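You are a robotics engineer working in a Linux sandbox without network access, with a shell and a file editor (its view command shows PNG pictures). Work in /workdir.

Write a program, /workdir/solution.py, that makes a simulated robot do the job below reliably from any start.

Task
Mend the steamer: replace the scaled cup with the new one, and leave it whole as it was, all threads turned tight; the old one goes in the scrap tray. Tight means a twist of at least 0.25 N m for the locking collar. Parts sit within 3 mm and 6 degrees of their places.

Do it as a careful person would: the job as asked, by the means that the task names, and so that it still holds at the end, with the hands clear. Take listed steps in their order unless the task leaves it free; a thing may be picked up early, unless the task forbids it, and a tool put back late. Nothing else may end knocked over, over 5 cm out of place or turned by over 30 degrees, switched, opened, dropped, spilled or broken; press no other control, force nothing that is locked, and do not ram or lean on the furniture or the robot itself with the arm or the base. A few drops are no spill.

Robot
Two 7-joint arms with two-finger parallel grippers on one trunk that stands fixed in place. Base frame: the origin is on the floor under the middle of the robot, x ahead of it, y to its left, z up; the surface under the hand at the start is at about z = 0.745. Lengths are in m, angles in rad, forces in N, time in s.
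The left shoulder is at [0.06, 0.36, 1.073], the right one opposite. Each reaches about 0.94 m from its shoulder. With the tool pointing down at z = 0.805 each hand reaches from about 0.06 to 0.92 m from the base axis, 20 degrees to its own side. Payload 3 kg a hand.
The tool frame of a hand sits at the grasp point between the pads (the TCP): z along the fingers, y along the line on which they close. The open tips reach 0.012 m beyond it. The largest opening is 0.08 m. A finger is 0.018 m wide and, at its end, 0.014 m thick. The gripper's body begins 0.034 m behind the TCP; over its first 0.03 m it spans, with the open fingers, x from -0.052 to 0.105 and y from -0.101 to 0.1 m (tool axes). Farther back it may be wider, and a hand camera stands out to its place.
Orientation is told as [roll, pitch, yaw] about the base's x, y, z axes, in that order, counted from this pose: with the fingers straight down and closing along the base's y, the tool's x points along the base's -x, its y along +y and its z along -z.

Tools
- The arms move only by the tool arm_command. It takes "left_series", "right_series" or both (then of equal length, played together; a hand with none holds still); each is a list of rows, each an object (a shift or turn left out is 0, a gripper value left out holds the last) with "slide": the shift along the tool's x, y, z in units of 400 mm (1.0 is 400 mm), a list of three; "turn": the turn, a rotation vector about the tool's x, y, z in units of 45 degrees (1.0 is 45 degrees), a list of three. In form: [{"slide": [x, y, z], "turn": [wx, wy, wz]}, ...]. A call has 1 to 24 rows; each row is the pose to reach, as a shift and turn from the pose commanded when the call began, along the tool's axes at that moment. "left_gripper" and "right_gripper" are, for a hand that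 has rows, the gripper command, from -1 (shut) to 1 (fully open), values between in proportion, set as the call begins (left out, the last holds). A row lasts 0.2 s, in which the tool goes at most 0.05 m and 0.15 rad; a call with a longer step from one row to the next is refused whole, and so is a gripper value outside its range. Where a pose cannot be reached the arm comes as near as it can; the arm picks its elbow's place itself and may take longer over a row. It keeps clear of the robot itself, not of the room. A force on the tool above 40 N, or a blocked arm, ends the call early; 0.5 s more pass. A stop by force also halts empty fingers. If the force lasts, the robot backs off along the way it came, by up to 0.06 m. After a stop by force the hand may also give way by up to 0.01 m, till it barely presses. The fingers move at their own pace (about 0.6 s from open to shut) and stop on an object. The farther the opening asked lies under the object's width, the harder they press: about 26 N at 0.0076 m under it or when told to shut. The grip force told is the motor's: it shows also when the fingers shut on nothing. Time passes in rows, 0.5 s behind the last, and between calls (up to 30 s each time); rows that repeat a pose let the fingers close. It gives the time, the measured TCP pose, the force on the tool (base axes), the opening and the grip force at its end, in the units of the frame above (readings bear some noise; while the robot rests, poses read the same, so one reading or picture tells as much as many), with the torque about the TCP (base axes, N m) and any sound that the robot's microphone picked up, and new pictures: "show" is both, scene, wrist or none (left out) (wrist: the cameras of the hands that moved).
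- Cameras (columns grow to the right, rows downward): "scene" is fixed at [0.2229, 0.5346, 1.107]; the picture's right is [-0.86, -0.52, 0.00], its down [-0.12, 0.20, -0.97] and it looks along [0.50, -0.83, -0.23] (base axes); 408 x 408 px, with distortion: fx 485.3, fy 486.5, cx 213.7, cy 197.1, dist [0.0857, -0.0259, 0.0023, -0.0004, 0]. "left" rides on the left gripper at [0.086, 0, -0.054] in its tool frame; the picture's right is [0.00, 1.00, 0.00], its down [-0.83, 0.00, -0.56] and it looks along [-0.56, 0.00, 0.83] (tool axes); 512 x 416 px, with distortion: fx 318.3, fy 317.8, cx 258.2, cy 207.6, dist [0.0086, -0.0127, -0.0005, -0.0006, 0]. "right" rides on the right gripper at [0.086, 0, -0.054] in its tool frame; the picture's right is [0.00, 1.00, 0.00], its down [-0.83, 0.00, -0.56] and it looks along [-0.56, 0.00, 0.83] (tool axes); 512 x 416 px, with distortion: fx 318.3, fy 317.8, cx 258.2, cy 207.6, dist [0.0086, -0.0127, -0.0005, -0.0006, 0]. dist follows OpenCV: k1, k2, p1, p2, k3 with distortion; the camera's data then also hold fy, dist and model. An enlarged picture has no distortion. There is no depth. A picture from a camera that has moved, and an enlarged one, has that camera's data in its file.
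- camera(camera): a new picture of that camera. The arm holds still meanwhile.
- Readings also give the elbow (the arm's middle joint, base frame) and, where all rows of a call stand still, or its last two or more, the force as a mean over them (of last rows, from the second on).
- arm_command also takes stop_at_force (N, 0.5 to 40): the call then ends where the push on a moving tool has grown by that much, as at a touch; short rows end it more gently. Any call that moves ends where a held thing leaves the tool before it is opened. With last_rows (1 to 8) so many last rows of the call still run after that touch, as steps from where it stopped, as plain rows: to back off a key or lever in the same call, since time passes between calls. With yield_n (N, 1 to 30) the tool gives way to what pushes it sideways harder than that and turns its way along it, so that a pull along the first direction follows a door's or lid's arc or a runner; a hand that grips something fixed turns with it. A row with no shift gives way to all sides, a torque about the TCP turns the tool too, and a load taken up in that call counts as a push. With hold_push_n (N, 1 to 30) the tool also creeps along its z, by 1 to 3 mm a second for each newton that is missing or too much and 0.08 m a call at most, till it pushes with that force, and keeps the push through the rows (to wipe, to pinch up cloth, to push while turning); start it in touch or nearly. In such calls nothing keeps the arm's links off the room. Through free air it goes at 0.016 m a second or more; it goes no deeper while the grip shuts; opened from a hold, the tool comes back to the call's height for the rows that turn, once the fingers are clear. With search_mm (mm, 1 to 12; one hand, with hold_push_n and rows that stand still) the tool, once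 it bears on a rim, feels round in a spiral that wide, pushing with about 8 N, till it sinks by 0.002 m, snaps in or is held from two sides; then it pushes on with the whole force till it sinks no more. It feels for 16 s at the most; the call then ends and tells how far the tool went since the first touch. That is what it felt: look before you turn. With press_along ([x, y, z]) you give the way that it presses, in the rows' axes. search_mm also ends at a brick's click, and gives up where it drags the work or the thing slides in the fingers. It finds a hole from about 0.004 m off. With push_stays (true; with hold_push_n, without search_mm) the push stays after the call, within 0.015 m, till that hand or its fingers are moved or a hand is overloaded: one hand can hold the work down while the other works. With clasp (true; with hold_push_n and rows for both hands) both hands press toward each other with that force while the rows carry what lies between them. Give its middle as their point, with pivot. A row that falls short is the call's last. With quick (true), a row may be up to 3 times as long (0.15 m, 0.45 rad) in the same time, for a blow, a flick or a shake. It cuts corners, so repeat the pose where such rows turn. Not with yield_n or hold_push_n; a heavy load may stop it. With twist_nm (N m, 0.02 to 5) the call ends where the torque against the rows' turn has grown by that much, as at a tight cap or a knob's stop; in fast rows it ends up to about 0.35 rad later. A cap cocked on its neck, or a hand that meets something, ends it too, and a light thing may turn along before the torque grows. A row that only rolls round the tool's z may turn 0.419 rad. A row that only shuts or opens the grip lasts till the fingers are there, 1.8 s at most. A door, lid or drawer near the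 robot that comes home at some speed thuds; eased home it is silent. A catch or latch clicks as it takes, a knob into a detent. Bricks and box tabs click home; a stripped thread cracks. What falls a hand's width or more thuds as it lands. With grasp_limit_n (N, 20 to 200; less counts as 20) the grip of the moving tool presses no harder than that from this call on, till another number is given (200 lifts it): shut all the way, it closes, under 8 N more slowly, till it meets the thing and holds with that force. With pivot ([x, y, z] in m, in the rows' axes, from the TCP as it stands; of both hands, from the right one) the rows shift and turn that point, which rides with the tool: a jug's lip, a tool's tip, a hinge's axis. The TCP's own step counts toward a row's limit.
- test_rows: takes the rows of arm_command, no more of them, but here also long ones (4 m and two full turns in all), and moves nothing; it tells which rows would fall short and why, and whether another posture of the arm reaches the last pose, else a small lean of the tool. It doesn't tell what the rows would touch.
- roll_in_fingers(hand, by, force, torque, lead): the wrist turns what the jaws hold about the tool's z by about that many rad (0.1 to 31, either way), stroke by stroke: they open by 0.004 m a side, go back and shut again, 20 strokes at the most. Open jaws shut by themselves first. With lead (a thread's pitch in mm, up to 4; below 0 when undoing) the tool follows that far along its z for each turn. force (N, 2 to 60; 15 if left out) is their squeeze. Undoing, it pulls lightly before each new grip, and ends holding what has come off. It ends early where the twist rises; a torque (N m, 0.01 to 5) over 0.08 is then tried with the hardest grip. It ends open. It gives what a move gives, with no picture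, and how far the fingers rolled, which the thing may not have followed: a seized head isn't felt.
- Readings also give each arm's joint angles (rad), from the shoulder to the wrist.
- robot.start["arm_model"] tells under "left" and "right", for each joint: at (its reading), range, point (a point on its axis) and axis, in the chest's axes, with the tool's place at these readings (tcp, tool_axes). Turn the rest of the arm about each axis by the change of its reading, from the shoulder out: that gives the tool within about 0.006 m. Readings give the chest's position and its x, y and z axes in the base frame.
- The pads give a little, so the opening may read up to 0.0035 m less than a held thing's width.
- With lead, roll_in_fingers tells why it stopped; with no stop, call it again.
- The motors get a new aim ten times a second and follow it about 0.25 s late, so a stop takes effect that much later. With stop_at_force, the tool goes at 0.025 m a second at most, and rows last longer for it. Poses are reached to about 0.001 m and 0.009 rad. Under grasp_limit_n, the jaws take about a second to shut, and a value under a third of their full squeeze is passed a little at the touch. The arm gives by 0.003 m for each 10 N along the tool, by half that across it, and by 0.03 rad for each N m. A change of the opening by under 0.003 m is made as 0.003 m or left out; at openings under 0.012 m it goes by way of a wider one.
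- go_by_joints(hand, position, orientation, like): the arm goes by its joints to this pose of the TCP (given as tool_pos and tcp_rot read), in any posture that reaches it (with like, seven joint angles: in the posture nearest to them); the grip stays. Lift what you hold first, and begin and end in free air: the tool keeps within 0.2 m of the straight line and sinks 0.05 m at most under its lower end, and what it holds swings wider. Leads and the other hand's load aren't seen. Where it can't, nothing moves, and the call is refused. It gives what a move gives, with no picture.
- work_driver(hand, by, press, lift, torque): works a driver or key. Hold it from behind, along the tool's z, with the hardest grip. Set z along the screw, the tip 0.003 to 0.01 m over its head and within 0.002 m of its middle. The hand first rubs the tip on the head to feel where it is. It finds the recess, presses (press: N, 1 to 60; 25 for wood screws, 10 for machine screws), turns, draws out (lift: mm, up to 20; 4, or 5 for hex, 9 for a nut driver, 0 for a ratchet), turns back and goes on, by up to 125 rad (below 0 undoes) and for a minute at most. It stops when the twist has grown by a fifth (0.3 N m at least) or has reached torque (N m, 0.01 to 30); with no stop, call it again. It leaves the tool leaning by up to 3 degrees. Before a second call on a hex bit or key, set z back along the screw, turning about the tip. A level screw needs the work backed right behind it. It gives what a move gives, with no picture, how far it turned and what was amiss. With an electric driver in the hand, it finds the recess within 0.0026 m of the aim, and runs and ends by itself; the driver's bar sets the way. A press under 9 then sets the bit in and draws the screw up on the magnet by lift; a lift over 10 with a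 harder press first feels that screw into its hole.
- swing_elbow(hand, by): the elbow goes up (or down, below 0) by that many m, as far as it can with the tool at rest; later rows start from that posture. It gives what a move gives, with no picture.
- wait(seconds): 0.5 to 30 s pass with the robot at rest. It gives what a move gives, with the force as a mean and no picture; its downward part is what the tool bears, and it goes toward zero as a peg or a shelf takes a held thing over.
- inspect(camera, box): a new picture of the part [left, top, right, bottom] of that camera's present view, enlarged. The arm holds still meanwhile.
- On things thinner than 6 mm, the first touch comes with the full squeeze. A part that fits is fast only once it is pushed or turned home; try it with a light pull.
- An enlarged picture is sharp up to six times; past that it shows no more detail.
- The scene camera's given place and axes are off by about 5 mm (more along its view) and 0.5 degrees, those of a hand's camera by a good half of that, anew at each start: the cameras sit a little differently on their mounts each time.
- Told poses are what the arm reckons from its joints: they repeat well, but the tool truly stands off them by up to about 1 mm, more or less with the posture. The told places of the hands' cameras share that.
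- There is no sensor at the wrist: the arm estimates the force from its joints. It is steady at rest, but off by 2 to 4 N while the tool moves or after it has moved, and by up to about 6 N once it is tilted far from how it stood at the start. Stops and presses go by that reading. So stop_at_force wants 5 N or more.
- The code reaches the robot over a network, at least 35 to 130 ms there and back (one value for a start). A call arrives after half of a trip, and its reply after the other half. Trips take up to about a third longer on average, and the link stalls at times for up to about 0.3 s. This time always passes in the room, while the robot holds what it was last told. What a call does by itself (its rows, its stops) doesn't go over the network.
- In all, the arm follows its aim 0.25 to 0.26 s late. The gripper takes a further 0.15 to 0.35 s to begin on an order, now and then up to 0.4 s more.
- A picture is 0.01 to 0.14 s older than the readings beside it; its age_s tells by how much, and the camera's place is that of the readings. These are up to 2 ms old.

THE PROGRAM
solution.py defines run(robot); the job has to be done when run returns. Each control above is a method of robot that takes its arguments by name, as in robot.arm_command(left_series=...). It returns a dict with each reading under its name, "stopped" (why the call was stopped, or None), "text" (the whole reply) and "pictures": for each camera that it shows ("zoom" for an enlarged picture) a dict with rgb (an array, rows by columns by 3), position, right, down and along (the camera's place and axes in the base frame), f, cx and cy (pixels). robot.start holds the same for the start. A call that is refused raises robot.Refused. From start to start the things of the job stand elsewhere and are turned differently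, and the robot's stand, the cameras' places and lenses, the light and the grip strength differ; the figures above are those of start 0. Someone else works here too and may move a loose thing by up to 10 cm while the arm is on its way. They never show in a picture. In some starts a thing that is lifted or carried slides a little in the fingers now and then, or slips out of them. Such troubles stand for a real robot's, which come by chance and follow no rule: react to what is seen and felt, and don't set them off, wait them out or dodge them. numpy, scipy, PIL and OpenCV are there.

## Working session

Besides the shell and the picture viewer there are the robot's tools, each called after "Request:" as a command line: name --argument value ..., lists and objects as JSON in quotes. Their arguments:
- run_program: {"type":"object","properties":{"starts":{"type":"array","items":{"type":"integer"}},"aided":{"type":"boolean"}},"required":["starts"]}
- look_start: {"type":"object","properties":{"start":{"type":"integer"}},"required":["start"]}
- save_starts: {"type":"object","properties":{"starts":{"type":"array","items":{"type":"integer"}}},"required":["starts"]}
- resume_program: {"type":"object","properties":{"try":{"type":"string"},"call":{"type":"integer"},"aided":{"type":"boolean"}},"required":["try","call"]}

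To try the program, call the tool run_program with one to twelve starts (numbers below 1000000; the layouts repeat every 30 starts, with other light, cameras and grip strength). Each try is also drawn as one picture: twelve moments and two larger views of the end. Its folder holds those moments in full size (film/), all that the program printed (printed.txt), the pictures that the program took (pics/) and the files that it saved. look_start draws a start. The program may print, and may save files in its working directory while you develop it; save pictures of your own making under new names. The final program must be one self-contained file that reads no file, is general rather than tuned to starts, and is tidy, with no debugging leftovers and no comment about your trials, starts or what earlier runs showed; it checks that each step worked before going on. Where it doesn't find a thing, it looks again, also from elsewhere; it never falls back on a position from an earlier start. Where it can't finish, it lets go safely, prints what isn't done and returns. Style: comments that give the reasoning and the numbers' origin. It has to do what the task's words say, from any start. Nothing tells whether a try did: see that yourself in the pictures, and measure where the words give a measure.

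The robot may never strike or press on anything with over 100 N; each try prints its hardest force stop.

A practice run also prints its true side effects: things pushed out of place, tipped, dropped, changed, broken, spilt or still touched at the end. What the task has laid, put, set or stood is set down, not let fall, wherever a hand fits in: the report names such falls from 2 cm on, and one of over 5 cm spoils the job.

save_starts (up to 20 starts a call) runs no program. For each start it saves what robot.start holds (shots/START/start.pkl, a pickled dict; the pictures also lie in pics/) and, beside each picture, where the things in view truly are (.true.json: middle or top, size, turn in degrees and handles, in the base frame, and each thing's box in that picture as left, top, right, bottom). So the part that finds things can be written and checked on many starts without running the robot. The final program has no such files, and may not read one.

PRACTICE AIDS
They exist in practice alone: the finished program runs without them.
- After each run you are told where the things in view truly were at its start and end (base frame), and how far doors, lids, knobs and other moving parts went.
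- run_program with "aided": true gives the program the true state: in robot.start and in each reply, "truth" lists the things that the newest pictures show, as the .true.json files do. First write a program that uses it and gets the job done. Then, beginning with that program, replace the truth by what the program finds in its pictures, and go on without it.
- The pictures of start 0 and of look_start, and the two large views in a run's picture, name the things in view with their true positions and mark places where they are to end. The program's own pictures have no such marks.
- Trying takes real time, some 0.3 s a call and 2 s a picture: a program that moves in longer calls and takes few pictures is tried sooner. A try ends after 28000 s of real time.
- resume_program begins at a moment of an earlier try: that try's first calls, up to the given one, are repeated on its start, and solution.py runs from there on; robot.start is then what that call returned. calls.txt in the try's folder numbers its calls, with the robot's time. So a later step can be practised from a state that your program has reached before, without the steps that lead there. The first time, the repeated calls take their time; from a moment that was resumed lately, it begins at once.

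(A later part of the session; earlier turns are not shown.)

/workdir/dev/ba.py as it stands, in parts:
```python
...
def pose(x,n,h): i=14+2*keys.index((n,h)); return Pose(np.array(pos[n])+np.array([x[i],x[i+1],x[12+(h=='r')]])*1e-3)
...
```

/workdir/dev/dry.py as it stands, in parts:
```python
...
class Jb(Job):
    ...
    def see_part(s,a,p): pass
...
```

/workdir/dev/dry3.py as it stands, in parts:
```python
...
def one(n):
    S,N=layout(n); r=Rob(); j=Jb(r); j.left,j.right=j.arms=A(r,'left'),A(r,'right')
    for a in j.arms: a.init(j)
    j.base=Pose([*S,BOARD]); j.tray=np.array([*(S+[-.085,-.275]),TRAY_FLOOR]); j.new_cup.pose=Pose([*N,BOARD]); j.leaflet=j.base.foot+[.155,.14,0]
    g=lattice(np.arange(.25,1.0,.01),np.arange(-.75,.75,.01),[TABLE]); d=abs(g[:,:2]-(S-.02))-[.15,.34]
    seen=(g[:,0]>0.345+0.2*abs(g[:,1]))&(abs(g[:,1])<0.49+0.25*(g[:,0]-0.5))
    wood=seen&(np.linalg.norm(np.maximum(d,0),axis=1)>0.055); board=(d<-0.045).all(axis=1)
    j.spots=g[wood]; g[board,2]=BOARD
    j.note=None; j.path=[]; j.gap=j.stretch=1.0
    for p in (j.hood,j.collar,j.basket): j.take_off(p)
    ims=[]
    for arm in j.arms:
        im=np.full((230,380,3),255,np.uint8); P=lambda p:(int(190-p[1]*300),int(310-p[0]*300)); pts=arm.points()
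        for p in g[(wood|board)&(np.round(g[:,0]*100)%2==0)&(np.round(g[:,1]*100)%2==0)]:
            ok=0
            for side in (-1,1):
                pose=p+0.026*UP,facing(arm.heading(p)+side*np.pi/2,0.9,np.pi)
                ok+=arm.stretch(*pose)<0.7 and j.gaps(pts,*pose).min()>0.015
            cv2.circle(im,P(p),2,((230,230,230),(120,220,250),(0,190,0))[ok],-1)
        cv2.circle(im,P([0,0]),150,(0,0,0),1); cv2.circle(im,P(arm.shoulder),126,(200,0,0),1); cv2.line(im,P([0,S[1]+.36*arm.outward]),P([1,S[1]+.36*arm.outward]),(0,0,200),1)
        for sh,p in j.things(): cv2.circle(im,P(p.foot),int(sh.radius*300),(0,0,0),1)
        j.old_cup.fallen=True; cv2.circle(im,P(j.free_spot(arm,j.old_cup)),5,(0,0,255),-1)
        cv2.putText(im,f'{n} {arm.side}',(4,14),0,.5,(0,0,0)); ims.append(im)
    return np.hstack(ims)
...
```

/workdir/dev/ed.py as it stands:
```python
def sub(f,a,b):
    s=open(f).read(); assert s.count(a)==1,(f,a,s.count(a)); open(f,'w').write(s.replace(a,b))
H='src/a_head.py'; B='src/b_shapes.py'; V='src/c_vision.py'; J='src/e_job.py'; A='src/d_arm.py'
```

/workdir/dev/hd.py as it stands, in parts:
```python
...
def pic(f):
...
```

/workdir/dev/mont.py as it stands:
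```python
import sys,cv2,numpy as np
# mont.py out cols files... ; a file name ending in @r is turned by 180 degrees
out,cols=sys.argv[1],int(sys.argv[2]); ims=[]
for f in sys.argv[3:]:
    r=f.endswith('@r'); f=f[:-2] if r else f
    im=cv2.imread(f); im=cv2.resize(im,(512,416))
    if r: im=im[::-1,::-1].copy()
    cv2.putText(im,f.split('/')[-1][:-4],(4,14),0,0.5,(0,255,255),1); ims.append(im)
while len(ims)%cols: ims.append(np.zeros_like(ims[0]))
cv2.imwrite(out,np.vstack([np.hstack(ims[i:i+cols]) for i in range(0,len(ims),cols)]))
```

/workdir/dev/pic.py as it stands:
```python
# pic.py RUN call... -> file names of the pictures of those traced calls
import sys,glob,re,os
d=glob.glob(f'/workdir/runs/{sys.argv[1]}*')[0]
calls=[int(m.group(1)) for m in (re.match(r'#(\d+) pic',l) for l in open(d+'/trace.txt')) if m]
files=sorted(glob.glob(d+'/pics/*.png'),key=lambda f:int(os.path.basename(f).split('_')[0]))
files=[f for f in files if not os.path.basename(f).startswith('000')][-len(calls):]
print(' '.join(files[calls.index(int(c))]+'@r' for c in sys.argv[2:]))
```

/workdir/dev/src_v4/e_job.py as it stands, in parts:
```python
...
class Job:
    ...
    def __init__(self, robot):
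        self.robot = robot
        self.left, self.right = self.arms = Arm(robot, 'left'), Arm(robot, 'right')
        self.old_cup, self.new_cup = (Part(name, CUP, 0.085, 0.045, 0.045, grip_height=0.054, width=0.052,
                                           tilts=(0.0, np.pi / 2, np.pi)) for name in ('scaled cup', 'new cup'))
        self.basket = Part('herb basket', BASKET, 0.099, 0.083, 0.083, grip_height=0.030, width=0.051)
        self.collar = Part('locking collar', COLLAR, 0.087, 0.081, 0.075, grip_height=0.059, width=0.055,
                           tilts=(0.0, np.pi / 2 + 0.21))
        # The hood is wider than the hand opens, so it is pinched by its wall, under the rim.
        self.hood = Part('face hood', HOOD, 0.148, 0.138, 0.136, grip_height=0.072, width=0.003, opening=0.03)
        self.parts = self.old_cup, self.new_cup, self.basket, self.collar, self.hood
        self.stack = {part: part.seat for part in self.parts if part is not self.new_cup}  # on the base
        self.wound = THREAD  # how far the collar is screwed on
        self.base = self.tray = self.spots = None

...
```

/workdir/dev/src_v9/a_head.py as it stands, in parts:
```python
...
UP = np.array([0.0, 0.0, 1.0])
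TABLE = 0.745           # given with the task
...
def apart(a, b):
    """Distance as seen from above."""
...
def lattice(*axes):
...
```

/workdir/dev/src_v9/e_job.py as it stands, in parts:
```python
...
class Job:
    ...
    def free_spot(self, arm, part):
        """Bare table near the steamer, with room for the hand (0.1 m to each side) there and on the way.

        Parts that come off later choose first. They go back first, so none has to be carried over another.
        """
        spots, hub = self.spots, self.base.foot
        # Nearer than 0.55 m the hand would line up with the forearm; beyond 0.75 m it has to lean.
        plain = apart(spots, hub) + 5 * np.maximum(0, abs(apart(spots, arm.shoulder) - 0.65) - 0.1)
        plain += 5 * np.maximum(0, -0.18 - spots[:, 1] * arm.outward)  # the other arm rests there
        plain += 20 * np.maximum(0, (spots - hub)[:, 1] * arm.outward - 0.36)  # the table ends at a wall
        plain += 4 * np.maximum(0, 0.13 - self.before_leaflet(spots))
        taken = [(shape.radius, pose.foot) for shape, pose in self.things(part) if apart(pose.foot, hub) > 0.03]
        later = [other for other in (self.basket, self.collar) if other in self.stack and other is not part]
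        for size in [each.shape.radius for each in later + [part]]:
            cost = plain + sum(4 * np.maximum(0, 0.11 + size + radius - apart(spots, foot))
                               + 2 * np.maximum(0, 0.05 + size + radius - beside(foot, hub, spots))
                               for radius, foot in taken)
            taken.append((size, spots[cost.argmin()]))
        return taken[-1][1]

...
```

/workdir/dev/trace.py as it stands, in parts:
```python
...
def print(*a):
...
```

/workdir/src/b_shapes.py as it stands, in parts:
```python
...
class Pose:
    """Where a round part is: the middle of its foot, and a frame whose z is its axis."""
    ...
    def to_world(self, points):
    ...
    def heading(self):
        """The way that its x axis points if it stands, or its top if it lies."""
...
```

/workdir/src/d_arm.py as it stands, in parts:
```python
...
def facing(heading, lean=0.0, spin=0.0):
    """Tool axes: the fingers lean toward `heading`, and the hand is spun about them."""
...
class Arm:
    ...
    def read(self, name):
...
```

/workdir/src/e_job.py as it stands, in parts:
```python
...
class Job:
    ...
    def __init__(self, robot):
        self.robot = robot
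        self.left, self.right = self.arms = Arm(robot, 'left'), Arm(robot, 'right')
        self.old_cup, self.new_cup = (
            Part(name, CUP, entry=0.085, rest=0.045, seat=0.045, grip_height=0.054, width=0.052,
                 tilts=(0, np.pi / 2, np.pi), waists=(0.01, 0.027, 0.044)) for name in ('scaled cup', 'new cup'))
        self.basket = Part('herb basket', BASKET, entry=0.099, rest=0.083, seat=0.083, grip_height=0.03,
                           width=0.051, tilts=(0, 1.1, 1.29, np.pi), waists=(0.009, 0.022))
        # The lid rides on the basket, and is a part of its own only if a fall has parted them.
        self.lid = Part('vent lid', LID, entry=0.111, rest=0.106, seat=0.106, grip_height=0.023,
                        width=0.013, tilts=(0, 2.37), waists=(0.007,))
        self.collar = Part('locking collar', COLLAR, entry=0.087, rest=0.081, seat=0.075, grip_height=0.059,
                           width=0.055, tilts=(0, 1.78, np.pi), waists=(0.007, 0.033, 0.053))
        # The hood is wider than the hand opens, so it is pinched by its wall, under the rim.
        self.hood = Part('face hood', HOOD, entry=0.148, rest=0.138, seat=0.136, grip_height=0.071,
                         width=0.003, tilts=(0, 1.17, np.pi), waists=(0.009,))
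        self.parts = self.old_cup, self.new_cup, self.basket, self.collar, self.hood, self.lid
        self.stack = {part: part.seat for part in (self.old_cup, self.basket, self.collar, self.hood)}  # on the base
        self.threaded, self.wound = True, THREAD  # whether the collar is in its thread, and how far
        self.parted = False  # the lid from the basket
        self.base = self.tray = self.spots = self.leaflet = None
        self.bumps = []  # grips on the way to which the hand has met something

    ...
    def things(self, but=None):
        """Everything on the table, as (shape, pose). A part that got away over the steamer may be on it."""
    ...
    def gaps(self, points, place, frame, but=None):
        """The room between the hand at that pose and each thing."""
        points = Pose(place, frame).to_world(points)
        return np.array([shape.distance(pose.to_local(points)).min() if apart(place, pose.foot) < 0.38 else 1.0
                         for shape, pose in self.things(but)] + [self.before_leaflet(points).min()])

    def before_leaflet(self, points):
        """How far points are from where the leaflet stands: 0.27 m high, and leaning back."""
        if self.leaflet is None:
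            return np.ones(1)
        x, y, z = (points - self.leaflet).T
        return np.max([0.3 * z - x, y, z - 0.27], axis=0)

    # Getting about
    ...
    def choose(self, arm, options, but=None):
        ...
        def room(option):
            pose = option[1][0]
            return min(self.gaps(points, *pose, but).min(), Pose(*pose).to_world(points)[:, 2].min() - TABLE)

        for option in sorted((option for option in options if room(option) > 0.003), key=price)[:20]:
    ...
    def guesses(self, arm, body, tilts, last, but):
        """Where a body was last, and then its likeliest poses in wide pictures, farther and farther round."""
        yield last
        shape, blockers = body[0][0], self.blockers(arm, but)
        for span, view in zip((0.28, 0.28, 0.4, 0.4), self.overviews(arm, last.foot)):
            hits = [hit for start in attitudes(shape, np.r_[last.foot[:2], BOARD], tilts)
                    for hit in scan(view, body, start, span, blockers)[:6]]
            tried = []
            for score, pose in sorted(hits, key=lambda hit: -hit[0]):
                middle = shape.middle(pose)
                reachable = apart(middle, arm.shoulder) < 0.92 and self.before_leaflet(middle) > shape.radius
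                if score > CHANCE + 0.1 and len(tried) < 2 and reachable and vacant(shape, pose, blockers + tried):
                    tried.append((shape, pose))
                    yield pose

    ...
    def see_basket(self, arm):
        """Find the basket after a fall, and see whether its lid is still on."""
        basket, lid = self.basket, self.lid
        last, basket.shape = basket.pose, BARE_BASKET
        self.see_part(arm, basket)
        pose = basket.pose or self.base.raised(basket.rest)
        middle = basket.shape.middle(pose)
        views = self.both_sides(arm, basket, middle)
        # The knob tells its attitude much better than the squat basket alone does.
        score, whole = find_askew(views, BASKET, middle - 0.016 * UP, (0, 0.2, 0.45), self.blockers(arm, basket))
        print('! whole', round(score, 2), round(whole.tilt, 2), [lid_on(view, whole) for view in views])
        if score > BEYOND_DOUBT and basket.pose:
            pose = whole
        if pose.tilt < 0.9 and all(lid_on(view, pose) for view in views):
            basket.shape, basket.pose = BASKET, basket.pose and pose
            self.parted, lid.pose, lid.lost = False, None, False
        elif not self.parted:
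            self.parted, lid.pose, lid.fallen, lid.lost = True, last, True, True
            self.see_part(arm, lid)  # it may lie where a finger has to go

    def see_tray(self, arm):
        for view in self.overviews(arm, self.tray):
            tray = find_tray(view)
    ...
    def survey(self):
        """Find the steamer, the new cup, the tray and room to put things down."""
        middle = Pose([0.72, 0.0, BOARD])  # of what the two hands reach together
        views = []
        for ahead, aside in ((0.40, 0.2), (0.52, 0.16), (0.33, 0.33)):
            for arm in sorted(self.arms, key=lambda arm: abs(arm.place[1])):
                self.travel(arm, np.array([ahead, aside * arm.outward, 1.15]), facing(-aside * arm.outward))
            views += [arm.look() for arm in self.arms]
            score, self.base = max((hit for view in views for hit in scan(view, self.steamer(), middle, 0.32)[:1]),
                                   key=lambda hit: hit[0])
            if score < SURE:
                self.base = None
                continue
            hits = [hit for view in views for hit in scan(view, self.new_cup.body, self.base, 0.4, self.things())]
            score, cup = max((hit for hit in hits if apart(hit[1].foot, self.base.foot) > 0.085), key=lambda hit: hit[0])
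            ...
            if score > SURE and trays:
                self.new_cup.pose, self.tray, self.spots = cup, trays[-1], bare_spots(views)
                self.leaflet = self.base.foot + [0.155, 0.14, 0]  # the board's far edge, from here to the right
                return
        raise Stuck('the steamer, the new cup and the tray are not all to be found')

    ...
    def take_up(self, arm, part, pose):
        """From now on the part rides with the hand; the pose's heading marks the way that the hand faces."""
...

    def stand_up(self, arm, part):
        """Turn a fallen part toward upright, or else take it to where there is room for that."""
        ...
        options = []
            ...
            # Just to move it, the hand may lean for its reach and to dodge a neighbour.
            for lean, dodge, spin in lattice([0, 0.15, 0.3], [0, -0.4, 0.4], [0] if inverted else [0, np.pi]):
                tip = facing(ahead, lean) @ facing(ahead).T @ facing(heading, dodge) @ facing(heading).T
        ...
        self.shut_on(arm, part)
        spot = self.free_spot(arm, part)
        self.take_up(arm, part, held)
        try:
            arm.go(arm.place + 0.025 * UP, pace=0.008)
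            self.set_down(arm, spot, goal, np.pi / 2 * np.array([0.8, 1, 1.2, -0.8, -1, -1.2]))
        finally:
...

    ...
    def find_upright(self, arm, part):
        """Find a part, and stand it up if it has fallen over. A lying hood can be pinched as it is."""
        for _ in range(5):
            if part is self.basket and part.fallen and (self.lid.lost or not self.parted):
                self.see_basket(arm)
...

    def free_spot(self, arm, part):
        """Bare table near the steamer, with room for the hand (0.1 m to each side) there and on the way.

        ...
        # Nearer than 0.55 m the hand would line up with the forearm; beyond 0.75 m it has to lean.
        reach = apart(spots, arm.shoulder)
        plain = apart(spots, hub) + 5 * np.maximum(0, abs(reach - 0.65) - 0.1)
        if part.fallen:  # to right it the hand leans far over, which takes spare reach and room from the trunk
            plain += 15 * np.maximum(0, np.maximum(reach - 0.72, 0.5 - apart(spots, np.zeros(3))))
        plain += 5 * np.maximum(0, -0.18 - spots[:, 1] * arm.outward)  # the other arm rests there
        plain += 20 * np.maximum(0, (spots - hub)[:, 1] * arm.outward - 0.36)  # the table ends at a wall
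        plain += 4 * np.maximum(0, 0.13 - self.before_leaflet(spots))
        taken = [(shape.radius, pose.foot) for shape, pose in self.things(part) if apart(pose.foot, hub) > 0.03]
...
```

View /workdir/dev/m.png

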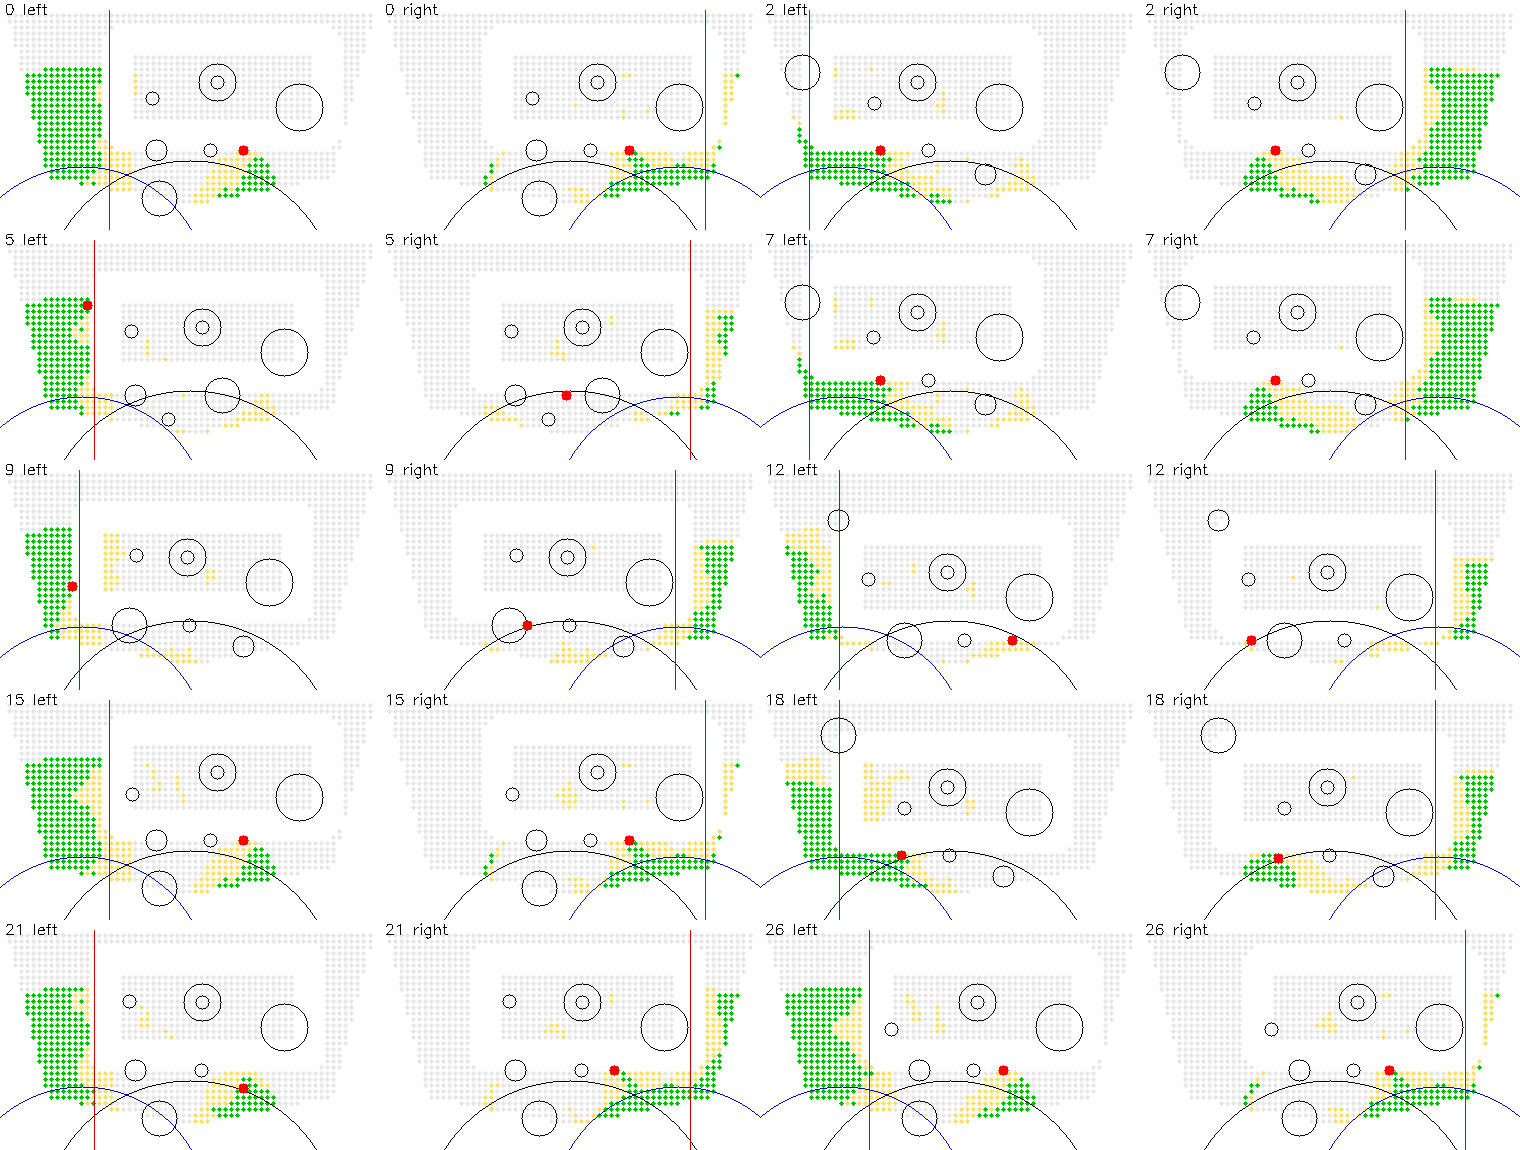

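```bash
cd /workdir && python3 - <<'E'
import sys; sys.path.insert(0,'dev')
from ed import *
sub(J,"""        reach = apart(spots, arm.shoulder)
        plain = apart(spots, hub) + 5 * np.maximum(0, abs(reach - 0.65) - 0.1)
        if part.fallen:  # to right it the hand leans far over, which takes spare reach and room from the trunk
            plain += 15 * np.maximum(0, np.maximum(reach - 0.72, 0.5 - apart(spots, np.zeros(3))))
""","""        plain = apart(spots, hub) + 5 * np.maximum(0, abs(apart(spots, arm.shoulder) - 0.65) - 0.1)
""")
# the wall joins the leaflet as a bound
sub(J,"""                         for shape, pose in self.things(but)] + [self.before_leaflet(points).min()])""",
"""                         for shape, pose in self.things(but)] + [self.in_bounds(points).min()])""")
sub(J,'''    def before_leaflet(self, points):
        """How far points are from where the leaflet stands: 0.27 m high, and leaning back."""
        if self.leaflet is None:
            return np.ones(1)
        x, y, z = (points - self.leaflet).T
        return np.max([0.3 * z - x, y, z - 0.27], axis=0)
''','''    def in_bounds(self, points):
        """How far points are from the leaflet behind the steamer, and from the wall to its right."""
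        if self.spots is None:
            return np.ones(1)
        x, y, z = (points - self.base.foot).T
        leaflet = np.max([0.155 + 0.3 * z - x, y - 0.14, z - 0.27], axis=0)  # leans back from the board's far edge
        return np.minimum(leaflet, y + 0.66)  # the wall is 0.71 m off, and the forearm needs room too
''')
sub(J,"self.before_leaflet(middle)","self.in_bounds(middle)")
sub(J,"self.before_leaflet(spots)","self.in_bounds(spots)")
sub(J,"""                self.leaflet = self.base.foot + [0.155, 0.14, 0]  # the board's far edge, from here to the right
""","")
sub(J,"self.base = self.tray = self.spots = self.leaflet = None","self.base = self.tray = self.spots = None")
# the gripper's body has to clear the part that is taken, too
sub(J,"""            return min(self.gaps(points, *pose, but).min(), Pose(*pose).to_world(points)[:, 2].min() - TABLE)
""","""            body = self.gaps(points[points[:, 2] < -0.03], *pose).min()  # only the fingers may go round `but`
            return min(self.gaps(points, *pose, but).min(), body, Pose(*pose).to_world(points)[:, 2].min() - TABLE)
""")
sub(J,"lattice([0, 0.15, 0.3], [0, -0.4, 0.4], [0] if inverted","lattice([0, 0.2, 0.4, 0.6], [0, -0.4, 0.4], [0] if inverted")
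sub(J,'''    def stand_up(self, arm, part):''','''    def open_spot(self, arm, part):
        """A spot for righting a part, and the side (1 is left) to which the fingers can lean there."""
        spots, points = self.spots[::5], arm.points()
        # Toward the other shoulder the forearm would meet the trunk.
        spots = spots[(abs(apart(spots, arm.shoulder) - 0.58) < 0.16) & (apart(spots, arm.shoulder * [1, -1, 1]) > 0.58)]
        rooms = np.array([[self.gaps(points, spot + 0.025 * UP, facing(arm.heading(spot) + side, 0.9), part).min()
                           for side in (-np.pi / 2, np.pi / 2)] for spot in spots]).clip(0, 0.05)
        merit = 4 * rooms.max(axis=1) + rooms.min(axis=1) - 0.05 * apart(spots, part.pose.foot)
        if self.lid.lost:  # it lies somewhere near
            merit += np.minimum(apart(spots, self.lid.pose.foot), 0.2)
        return spots[merit.argmax()], 2 * rooms[merit.argmax()].argmax() - 1

    def stand_up(self, arm, part):''')
sub(J,"""        spot = self.free_spot(arm, part)
        self.take_up(arm, part, held)
""","""        spot, side = self.open_spot(arm, part)
        side *= -1 if goal == pose.tilt else 1  # the fingers lean toward its foot to take it, and its top to leave it
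        self.take_up(arm, part, held)
""")
sub(J,"np.pi / 2 * np.array([0.8, 1, 1.2, -0.8, -1, -1.2]))","side * np.pi / 2 * np.array([0.8, 1, 1.2]))")
sub(J,"""        for _ in range(5):
            if part is self.basket""","""        for _ in range(7):
            if part is self.basket""")
sub(J,"""        elif not self.parted:
            self.parted, lid.pose, lid.fallen, lid.lost = True, last, True, True
            self.see_part(arm, lid)  # it may lie where a finger has to go
""","""        elif not self.parted:
            propped = 2 < pose.tilt < 3  # on its lid, which it hides
            self.parted, lid.pose, lid.fallen, lid.lost = True, pose if propped else last, True, True
            if not propped:
                self.see_part(arm, lid)  # it may lie where a finger has to go
""")
E
grep -n "leaflet" src/*.py dev/trace.py dev/dry.py | cut -c1-140; sed -i 's/j.old_cup.fallen=True; cv2.circle(im,P(j.free_spot(arm,j.old_cup)),5,(0,0,255),-1)/j.old_cup.pose=Pose([*(S+[-.04,-.12]),BOARD]); j.old_cup.lost=True; sp,sd=j.open_spot(arm,j.old_cup); cv2.circle(im,P(sp),5,(0,0,255),-1); h=arm.heading(sp)-sd*np.pi\/2; cv2.line(im,P(sp),P(sp[:2]+.2*np.array([np.cos(h),np.sin(h)])),(0,0,255),2)/' dev/dry3.py;  OMP_NUM_THREADS=1 python3 dev/dry3.py
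```

```text
src/e_job.py:73:        """How far points are from the leaflet behind the steamer, and from the wall to its right."""
src/e_job.py:77:        leaflet = np.max([0.155 + 0.3 * z - x, y - 0.14, z - 0.27], axis=0)  # leans back from the board's far edge
src/e_job.py:78:        return np.minimum(leaflet, y + 0.66)  # the wall is 0.71 m off, and the forearm needs room too
dev/trace.py:25:                print(f'#{s.n} pic {h}','<'.join(names[:3]),' '.join(f"{n.split()[-1] if 'cup' not in n else n[:3]}={_f(t['c
dev/trace.py:57:    job.leaflet=job.base.foot+[0.155,0.14,0]
dev/dry.py:50:    j.base=Pose([*S,BOARD]); j.tray=np.array([*(S+[-.085,-.275]),TRAY_FLOOR]); j.new_cup.pose=Pose([*N,BOARD]); j.leaflet=j.ba
```

View /workdir/dev/m.png

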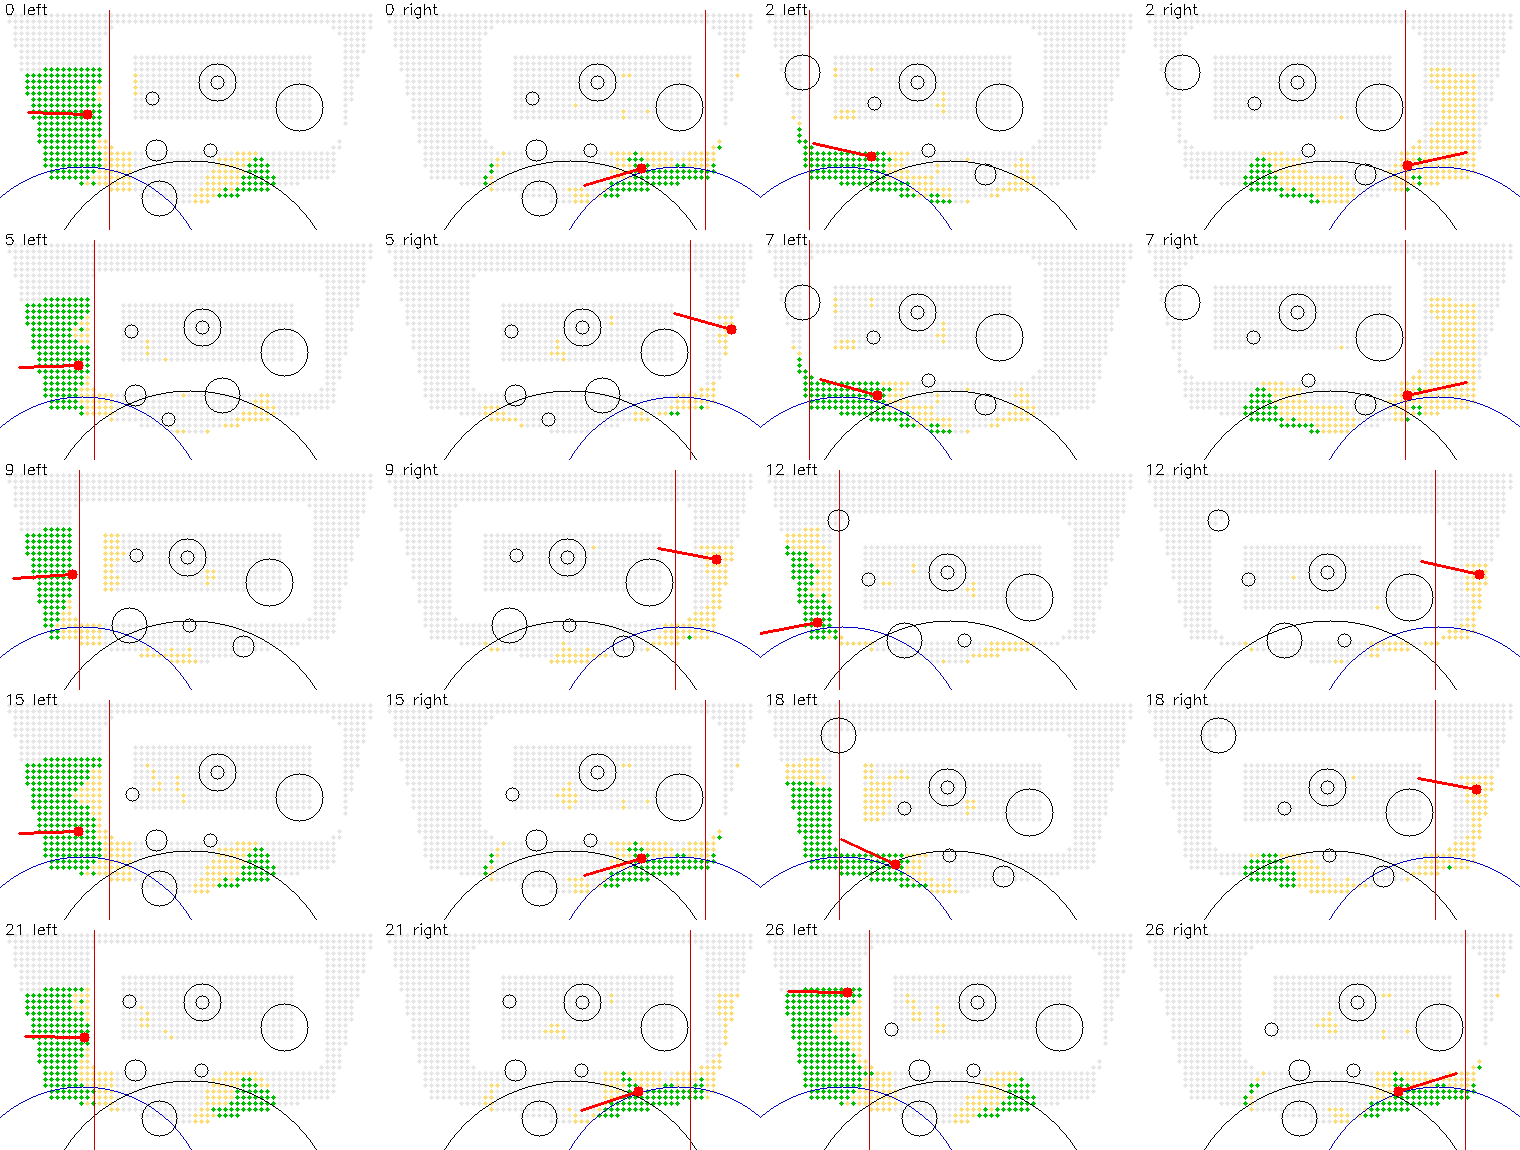

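```bash
cd /workdir && ls runs/061_start198/pics | head -12; python3 dev/mont.py dev/m.png 3 runs/061_start198/pics/000_left.png $(ls runs/061_start198/pics/00[1-9]_left.png | head -1) $(python3 dev/pic.py 061_start198 55) $(ls runs/063_start198/pics/*left.png | sed -n '2p;3p;4p')
```

```text
000_left.json
000_left.png
000_right.json
000_right.png
000_scene.json
000_scene.png
003_left.json
003_left.png
004_right.json
004_right.png
008_left.json
008_left.png
```

View /workdir/dev/m.png

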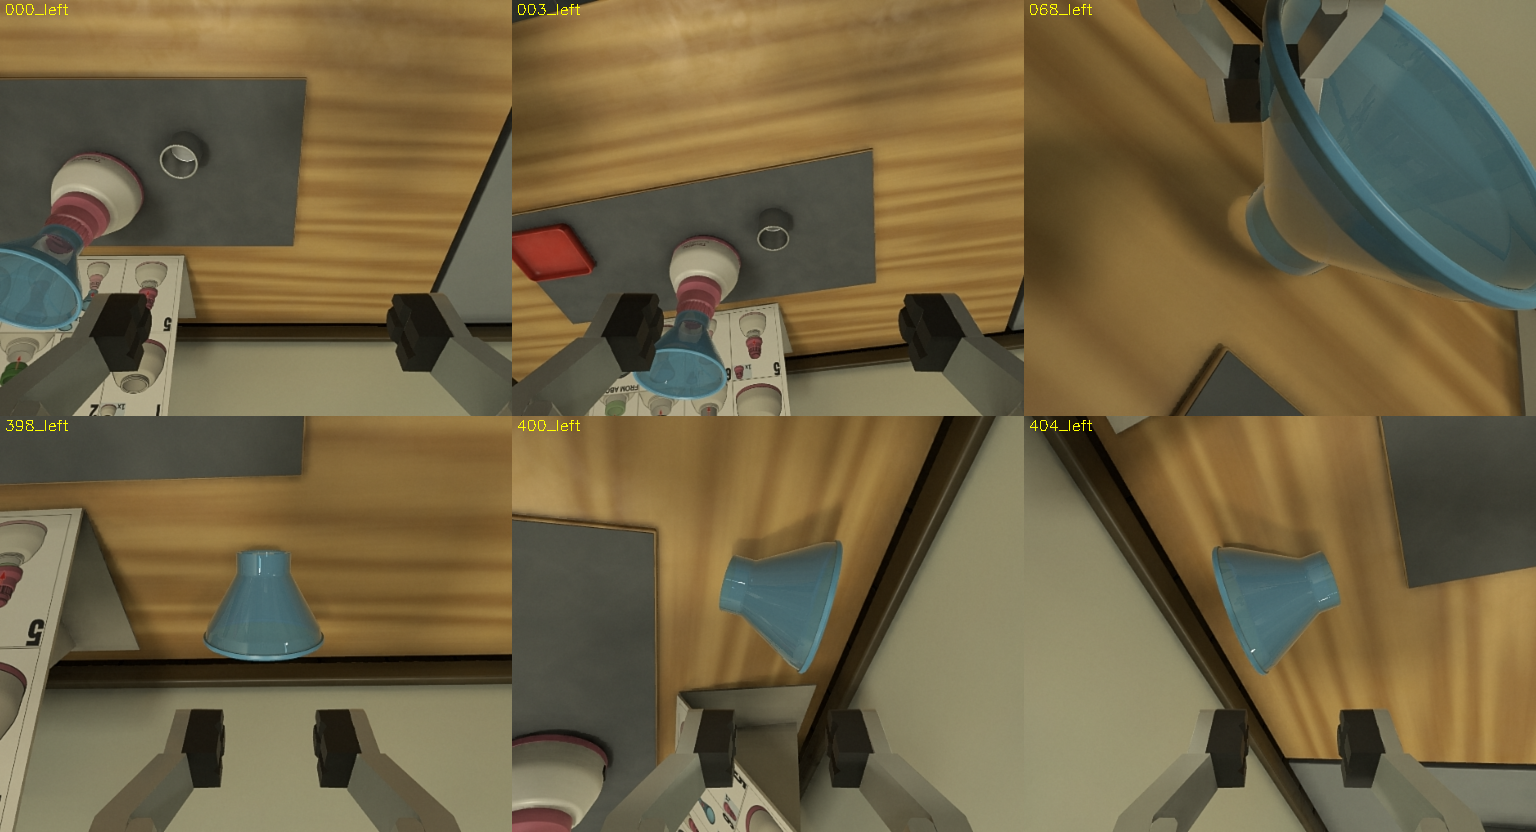

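```bash
cd /workdir && cat > /tmp/w.py <<'E'
exec(open('/workdir/dev/hd.py').read())
p=pic('/workdir/runs/061_start198/pics/000_left.png'); 
for u,v in ((300,323),(490,322),(435,290),(510,110)):
    d=p['along']+p['right']*(u-p['cx'])/p['f']+p['down']*(v-p['cy'])/p['f']; print((p['position']+d*(TABLE-p['position'][2])/d[2]-[.71,.01,0]).round(3))
E
python3 /tmp/w.py; python3 - <<'E'
import sys; sys.path.insert(0,'/workdir/dev')
from ed import *
sub(J,"and from the wall to its right.","and from the walls of the corner.")
sub(J,"        return np.minimum(leaflet, y + 0.66)  # the wall is 0.71 m off, and the forearm needs room too\n",
"        return np.min([leaflet, 0.33 - x, y + 0.66], axis=0)  # 0.05 m short of each wall, to leave room for the arm\n")
sub(J,"""        plain += 20 * np.maximum(0, (spots - hub)[:, 1] * arm.outward - 0.36)  # the table ends at a wall
""","""        plain += 20 * np.maximum(0, (hub - spots)[:, 1] - 0.36)  # the elbow is to stay off the side wall
""")
E
OMP_NUM_THREADS=1 python3 dev/dry.py | tail -31 | cut -c1-120
```

```text
[0.369 0.355 0.745]
[0.365 0.793 0.745]
[0.256 0.632 0.745]
[-0.125  0.621  0.745]
0 ('r', 0.051, 0.69, 0.16) [2.7, 1.5, 2.7, 3.5, 3.5] 0.01 0.69 
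1 ('r', 0.007, 0.697, 0.64) [2.7, 1.9, 2.5, 3.5, 3.4] 0.01 0.715 
2 ('l', 0.025, 0.553, 0.0) [2.7, 1.1, 2.7, 3.5, 3.5] 0.011 0.692 
3 ('l', 0.021, 0.644, 0.0) [2.7, 1.2, 4.1, 3.5, 3.3] 0.011 0.664 
4 ('l', 0.073, 0.58, 0.0) [2.7, 1.2, 5.8, 3.5, 3.3] 0.011 0.677 
5 ('l', 0.082, 0.571, 0.0) [2.7, 1.2, 5.8, 3.5, 3.3] 0.011 0.677 
6 ('l', 0.021, 0.699, 0.08) [2.4, 1.4, 2.5, 3.3, 3.4] 0.011 0.709 
7 ('l', 0.035, 0.54, 0.0) [2.7, 1.1, 2.7, 3.5, 3.3] 0.011 0.692 
8 ('l', 0.088, 0.452, 0.0) [2.7, 1.2, 3.3, 3.6, 3.4] 0.01 0.649 
9 ('l', 0.024, 0.593, 0.0) [2.7, 1.2, 2.7, 3.6, 4.3] 0.011 0.661 
10 ('l', 0.024, 0.542, 0.0) [2.7, 1.1, 3.3, 3.5, 4.0] 0.011 0.685 
11 ('l', 0.018, 0.616, 0.0) [2.7, 1.4, 3.0, 3.5, 3.8] 0.011 0.687 
12 ('l', 0.034, 0.497, 0.0) [2.7, 1.2, 3.1, 3.5, 6.7] 0.011 0.656 
13 ('l', 0.043, 0.531, 0.0) [2.7, 1.2, 2.7, 3.5, 3.6] 0.011 0.692 
14 ('l', 0.029, 0.577, 0.0) [2.7, 1.2, 2.7, 3.6, 3.7] 0.011 0.661 
15 ('l', 0.064, 0.517, 0.24) [2.7, 1.2, 2.7, 3.5, 3.5] 0.01 0.698 
16 ('l', 0.047, 0.49, 0.0) [2.7, 1.2, 3.1, 3.5, 6.6] 0.011 0.656 
17 ('l', 0.04, 0.587, 0.0) [2.7, 1.3, 2.7, 3.5, 3.3] 0.011 0.701 
18 ('l', 0.038, 0.53, 0.0) [2.7, 1.1, 2.7, 3.6, 3.3] 0.011 0.661 
19 ('l', 0.027, 0.641, 0.16) [2.7, 1.3, 2.7, 3.5, 3.4] 0.01 0.689 
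20 ('r', 0.019, 0.671, 0.0) [2.7, 1.3, 4.6, 3.4, 3.3] 0.011 0.671 
21 ('l', 0.092, 0.603, 0.16) [2.7, 1.2, 2.7, 3.5, 3.5] 0.01 0.689 
22 ('l', 0.022, 0.551, 0.08) [2.7, 1.1, 4.7, 3.4, 3.3] 0.011 0.617 
23 ('r', 0.024, 0.685, 0.0) [2.7, 1.4, 4.0, 3.2, 3.3] 0.011 0.689 
24 ('l', 0.03, 0.566, 0.0) [2.7, 1.2, 3.0, 3.5, 4.4] 0.011 0.687 
25 ('l', 0.027, 0.615, 0.0) [2.7, 1.3, 4.7, 3.4, 3.3] 0.011 0.635 
26 ('r', 0.032, 0.693, 0.24) [2.7, 1.6, 2.7, 3.6, 3.5] 0.01 0.693 
27 ('l', 0.061, 0.602, 0.0) [2.7, 1.3, 2.7, 3.6, 5.9] 0.011 0.661 
28 ('l', 0.064, 0.577, 0.16) [2.7, 1.2, 2.7, 3.5, 3.5] 0.01 0.689 
29 ('l', 0.029, 0.588, 0.0) [2.7, 1.2, 2.7, 3.5, 5.9] 0.011 0.701 
mean [2.69 1.27 3.27 3.49 3.88] min gap 0.01
```

View /workdir/dev/m.png

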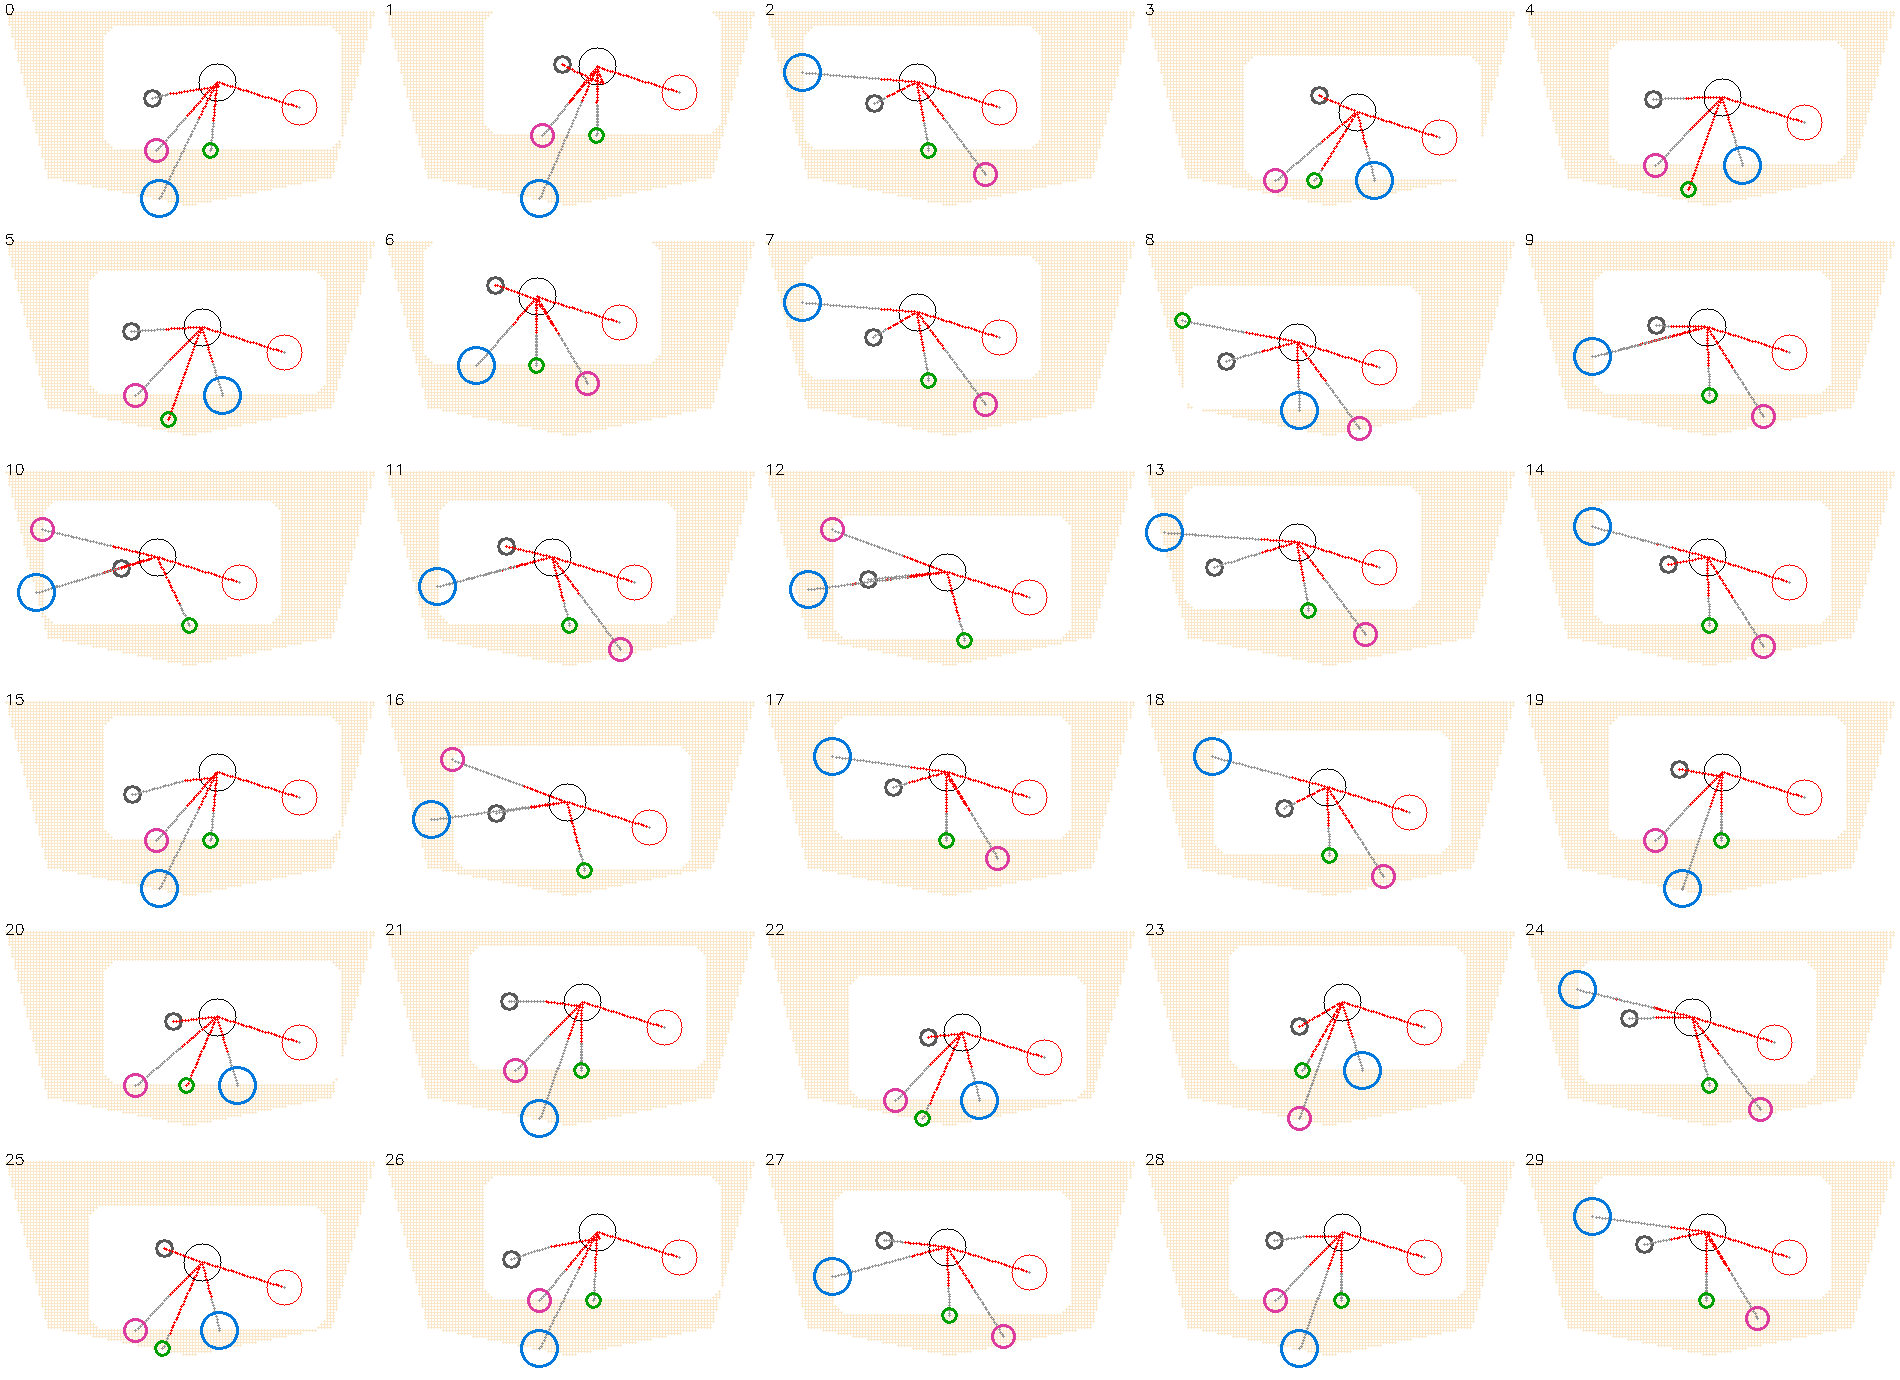

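```bash
cd /workdir && sed -i 's/0.33 - x, y + 0.66/0.32 - x, y + 0.66/' src/e_job.py && python3 dev/rf.py "061_start189 183 4 4 old_cup 0.665 -0.147 0.78" "061_start198 348 9 11 hood 0.93 0.3 0.78" "061_start185 100 3 4 basket 0.5 -0.03 0.78" && dev/build.sh dev/trace.py dev/_res.py
```

```text
/workdir/runs/061_start189 183 324.9 scrap the scaled cup
/workdir/runs/061_start198 348 597.6 put on the face hood
/workdir/runs/061_start185 100 173.2 take off the herb basket
```

Request:
resume_program --try "061_start189" --call 183 --aided true

```text
start 189: the program ran to its end; ended at 615 s after 164 calls; force stops 0; side effects: none; picture: runs/065_start189/film.png
truly, at the start (base frame, m): new cup middle [0.714, 0.179, 0.781], turned 0.0 degrees; locking collar middle [0.71, 0.01, 0.866], turned -90.0 degrees; face hood middle [0.71, 0.01, 0.935], turned -90.0 degrees; scrap top [0.625, -0.265, 0.758], turned -90.0 degrees; steamer base middle [0.71, 0.01, 0.796], turned -90.0 degrees; scrap tray middle [0.625, -0.265, 0.765], turned -90.0 degrees; grey work board middle [0.69, -0.01, 0.749], turned -90.0 degrees
truly, at the end (base frame, m): new cup middle [0.714, 0.179, 0.781], turned 0.0 degrees; herb basket middle [0.488, 0.01, 0.759], turned -101.0 degrees; vent lid middle [0.488, 0.01, 0.78], turned -100.0 degrees; locking collar middle [0.419, -0.16, 0.781], turned 40.0 degrees; face hood middle [0.49, 0.209, 0.789], turned -82.0 degrees; scaled cup middle [0.626, -0.264, 0.785], turned 123.0 degrees; scrap top [0.625, -0.265, 0.758], turned -90.0 degrees
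[20] ! second scaled cup 0.87 3.14 0.87 3.14
[20] ! fallen scaled cup [ 0.665 -0.147  0.78 ] [180.   0.]
[42] ! second scaled cup 0.48 3.14 0.46 3.14
[42] ! fallen scaled cup [ 0.671 -0.501  0.77 ] [180.  -2.]
[70] ! second scaled cup 0.54 1.57 0.3 2.03
[70] ! fallen scaled cup [ 0.66  -0.494  0.77 ] [  90. -122.]
[93] ! second scaled cup 0.47 1.57 0.28 1.97
[93] ! fallen scaled cup [ 0.67  -0.498  0.77 ] [90. 76.]
[124] scrap the scaled cup: the scaled cup slipped out of the fingers
[135] ! second scaled cup 0.0 None 0.33 2.77
[143] ! second scaled cup 0.64 0.0 0.64 0.0
[143] ! fallen scaled cup [ 0.67  -0.47   0.771] [ 0. -3.]
```

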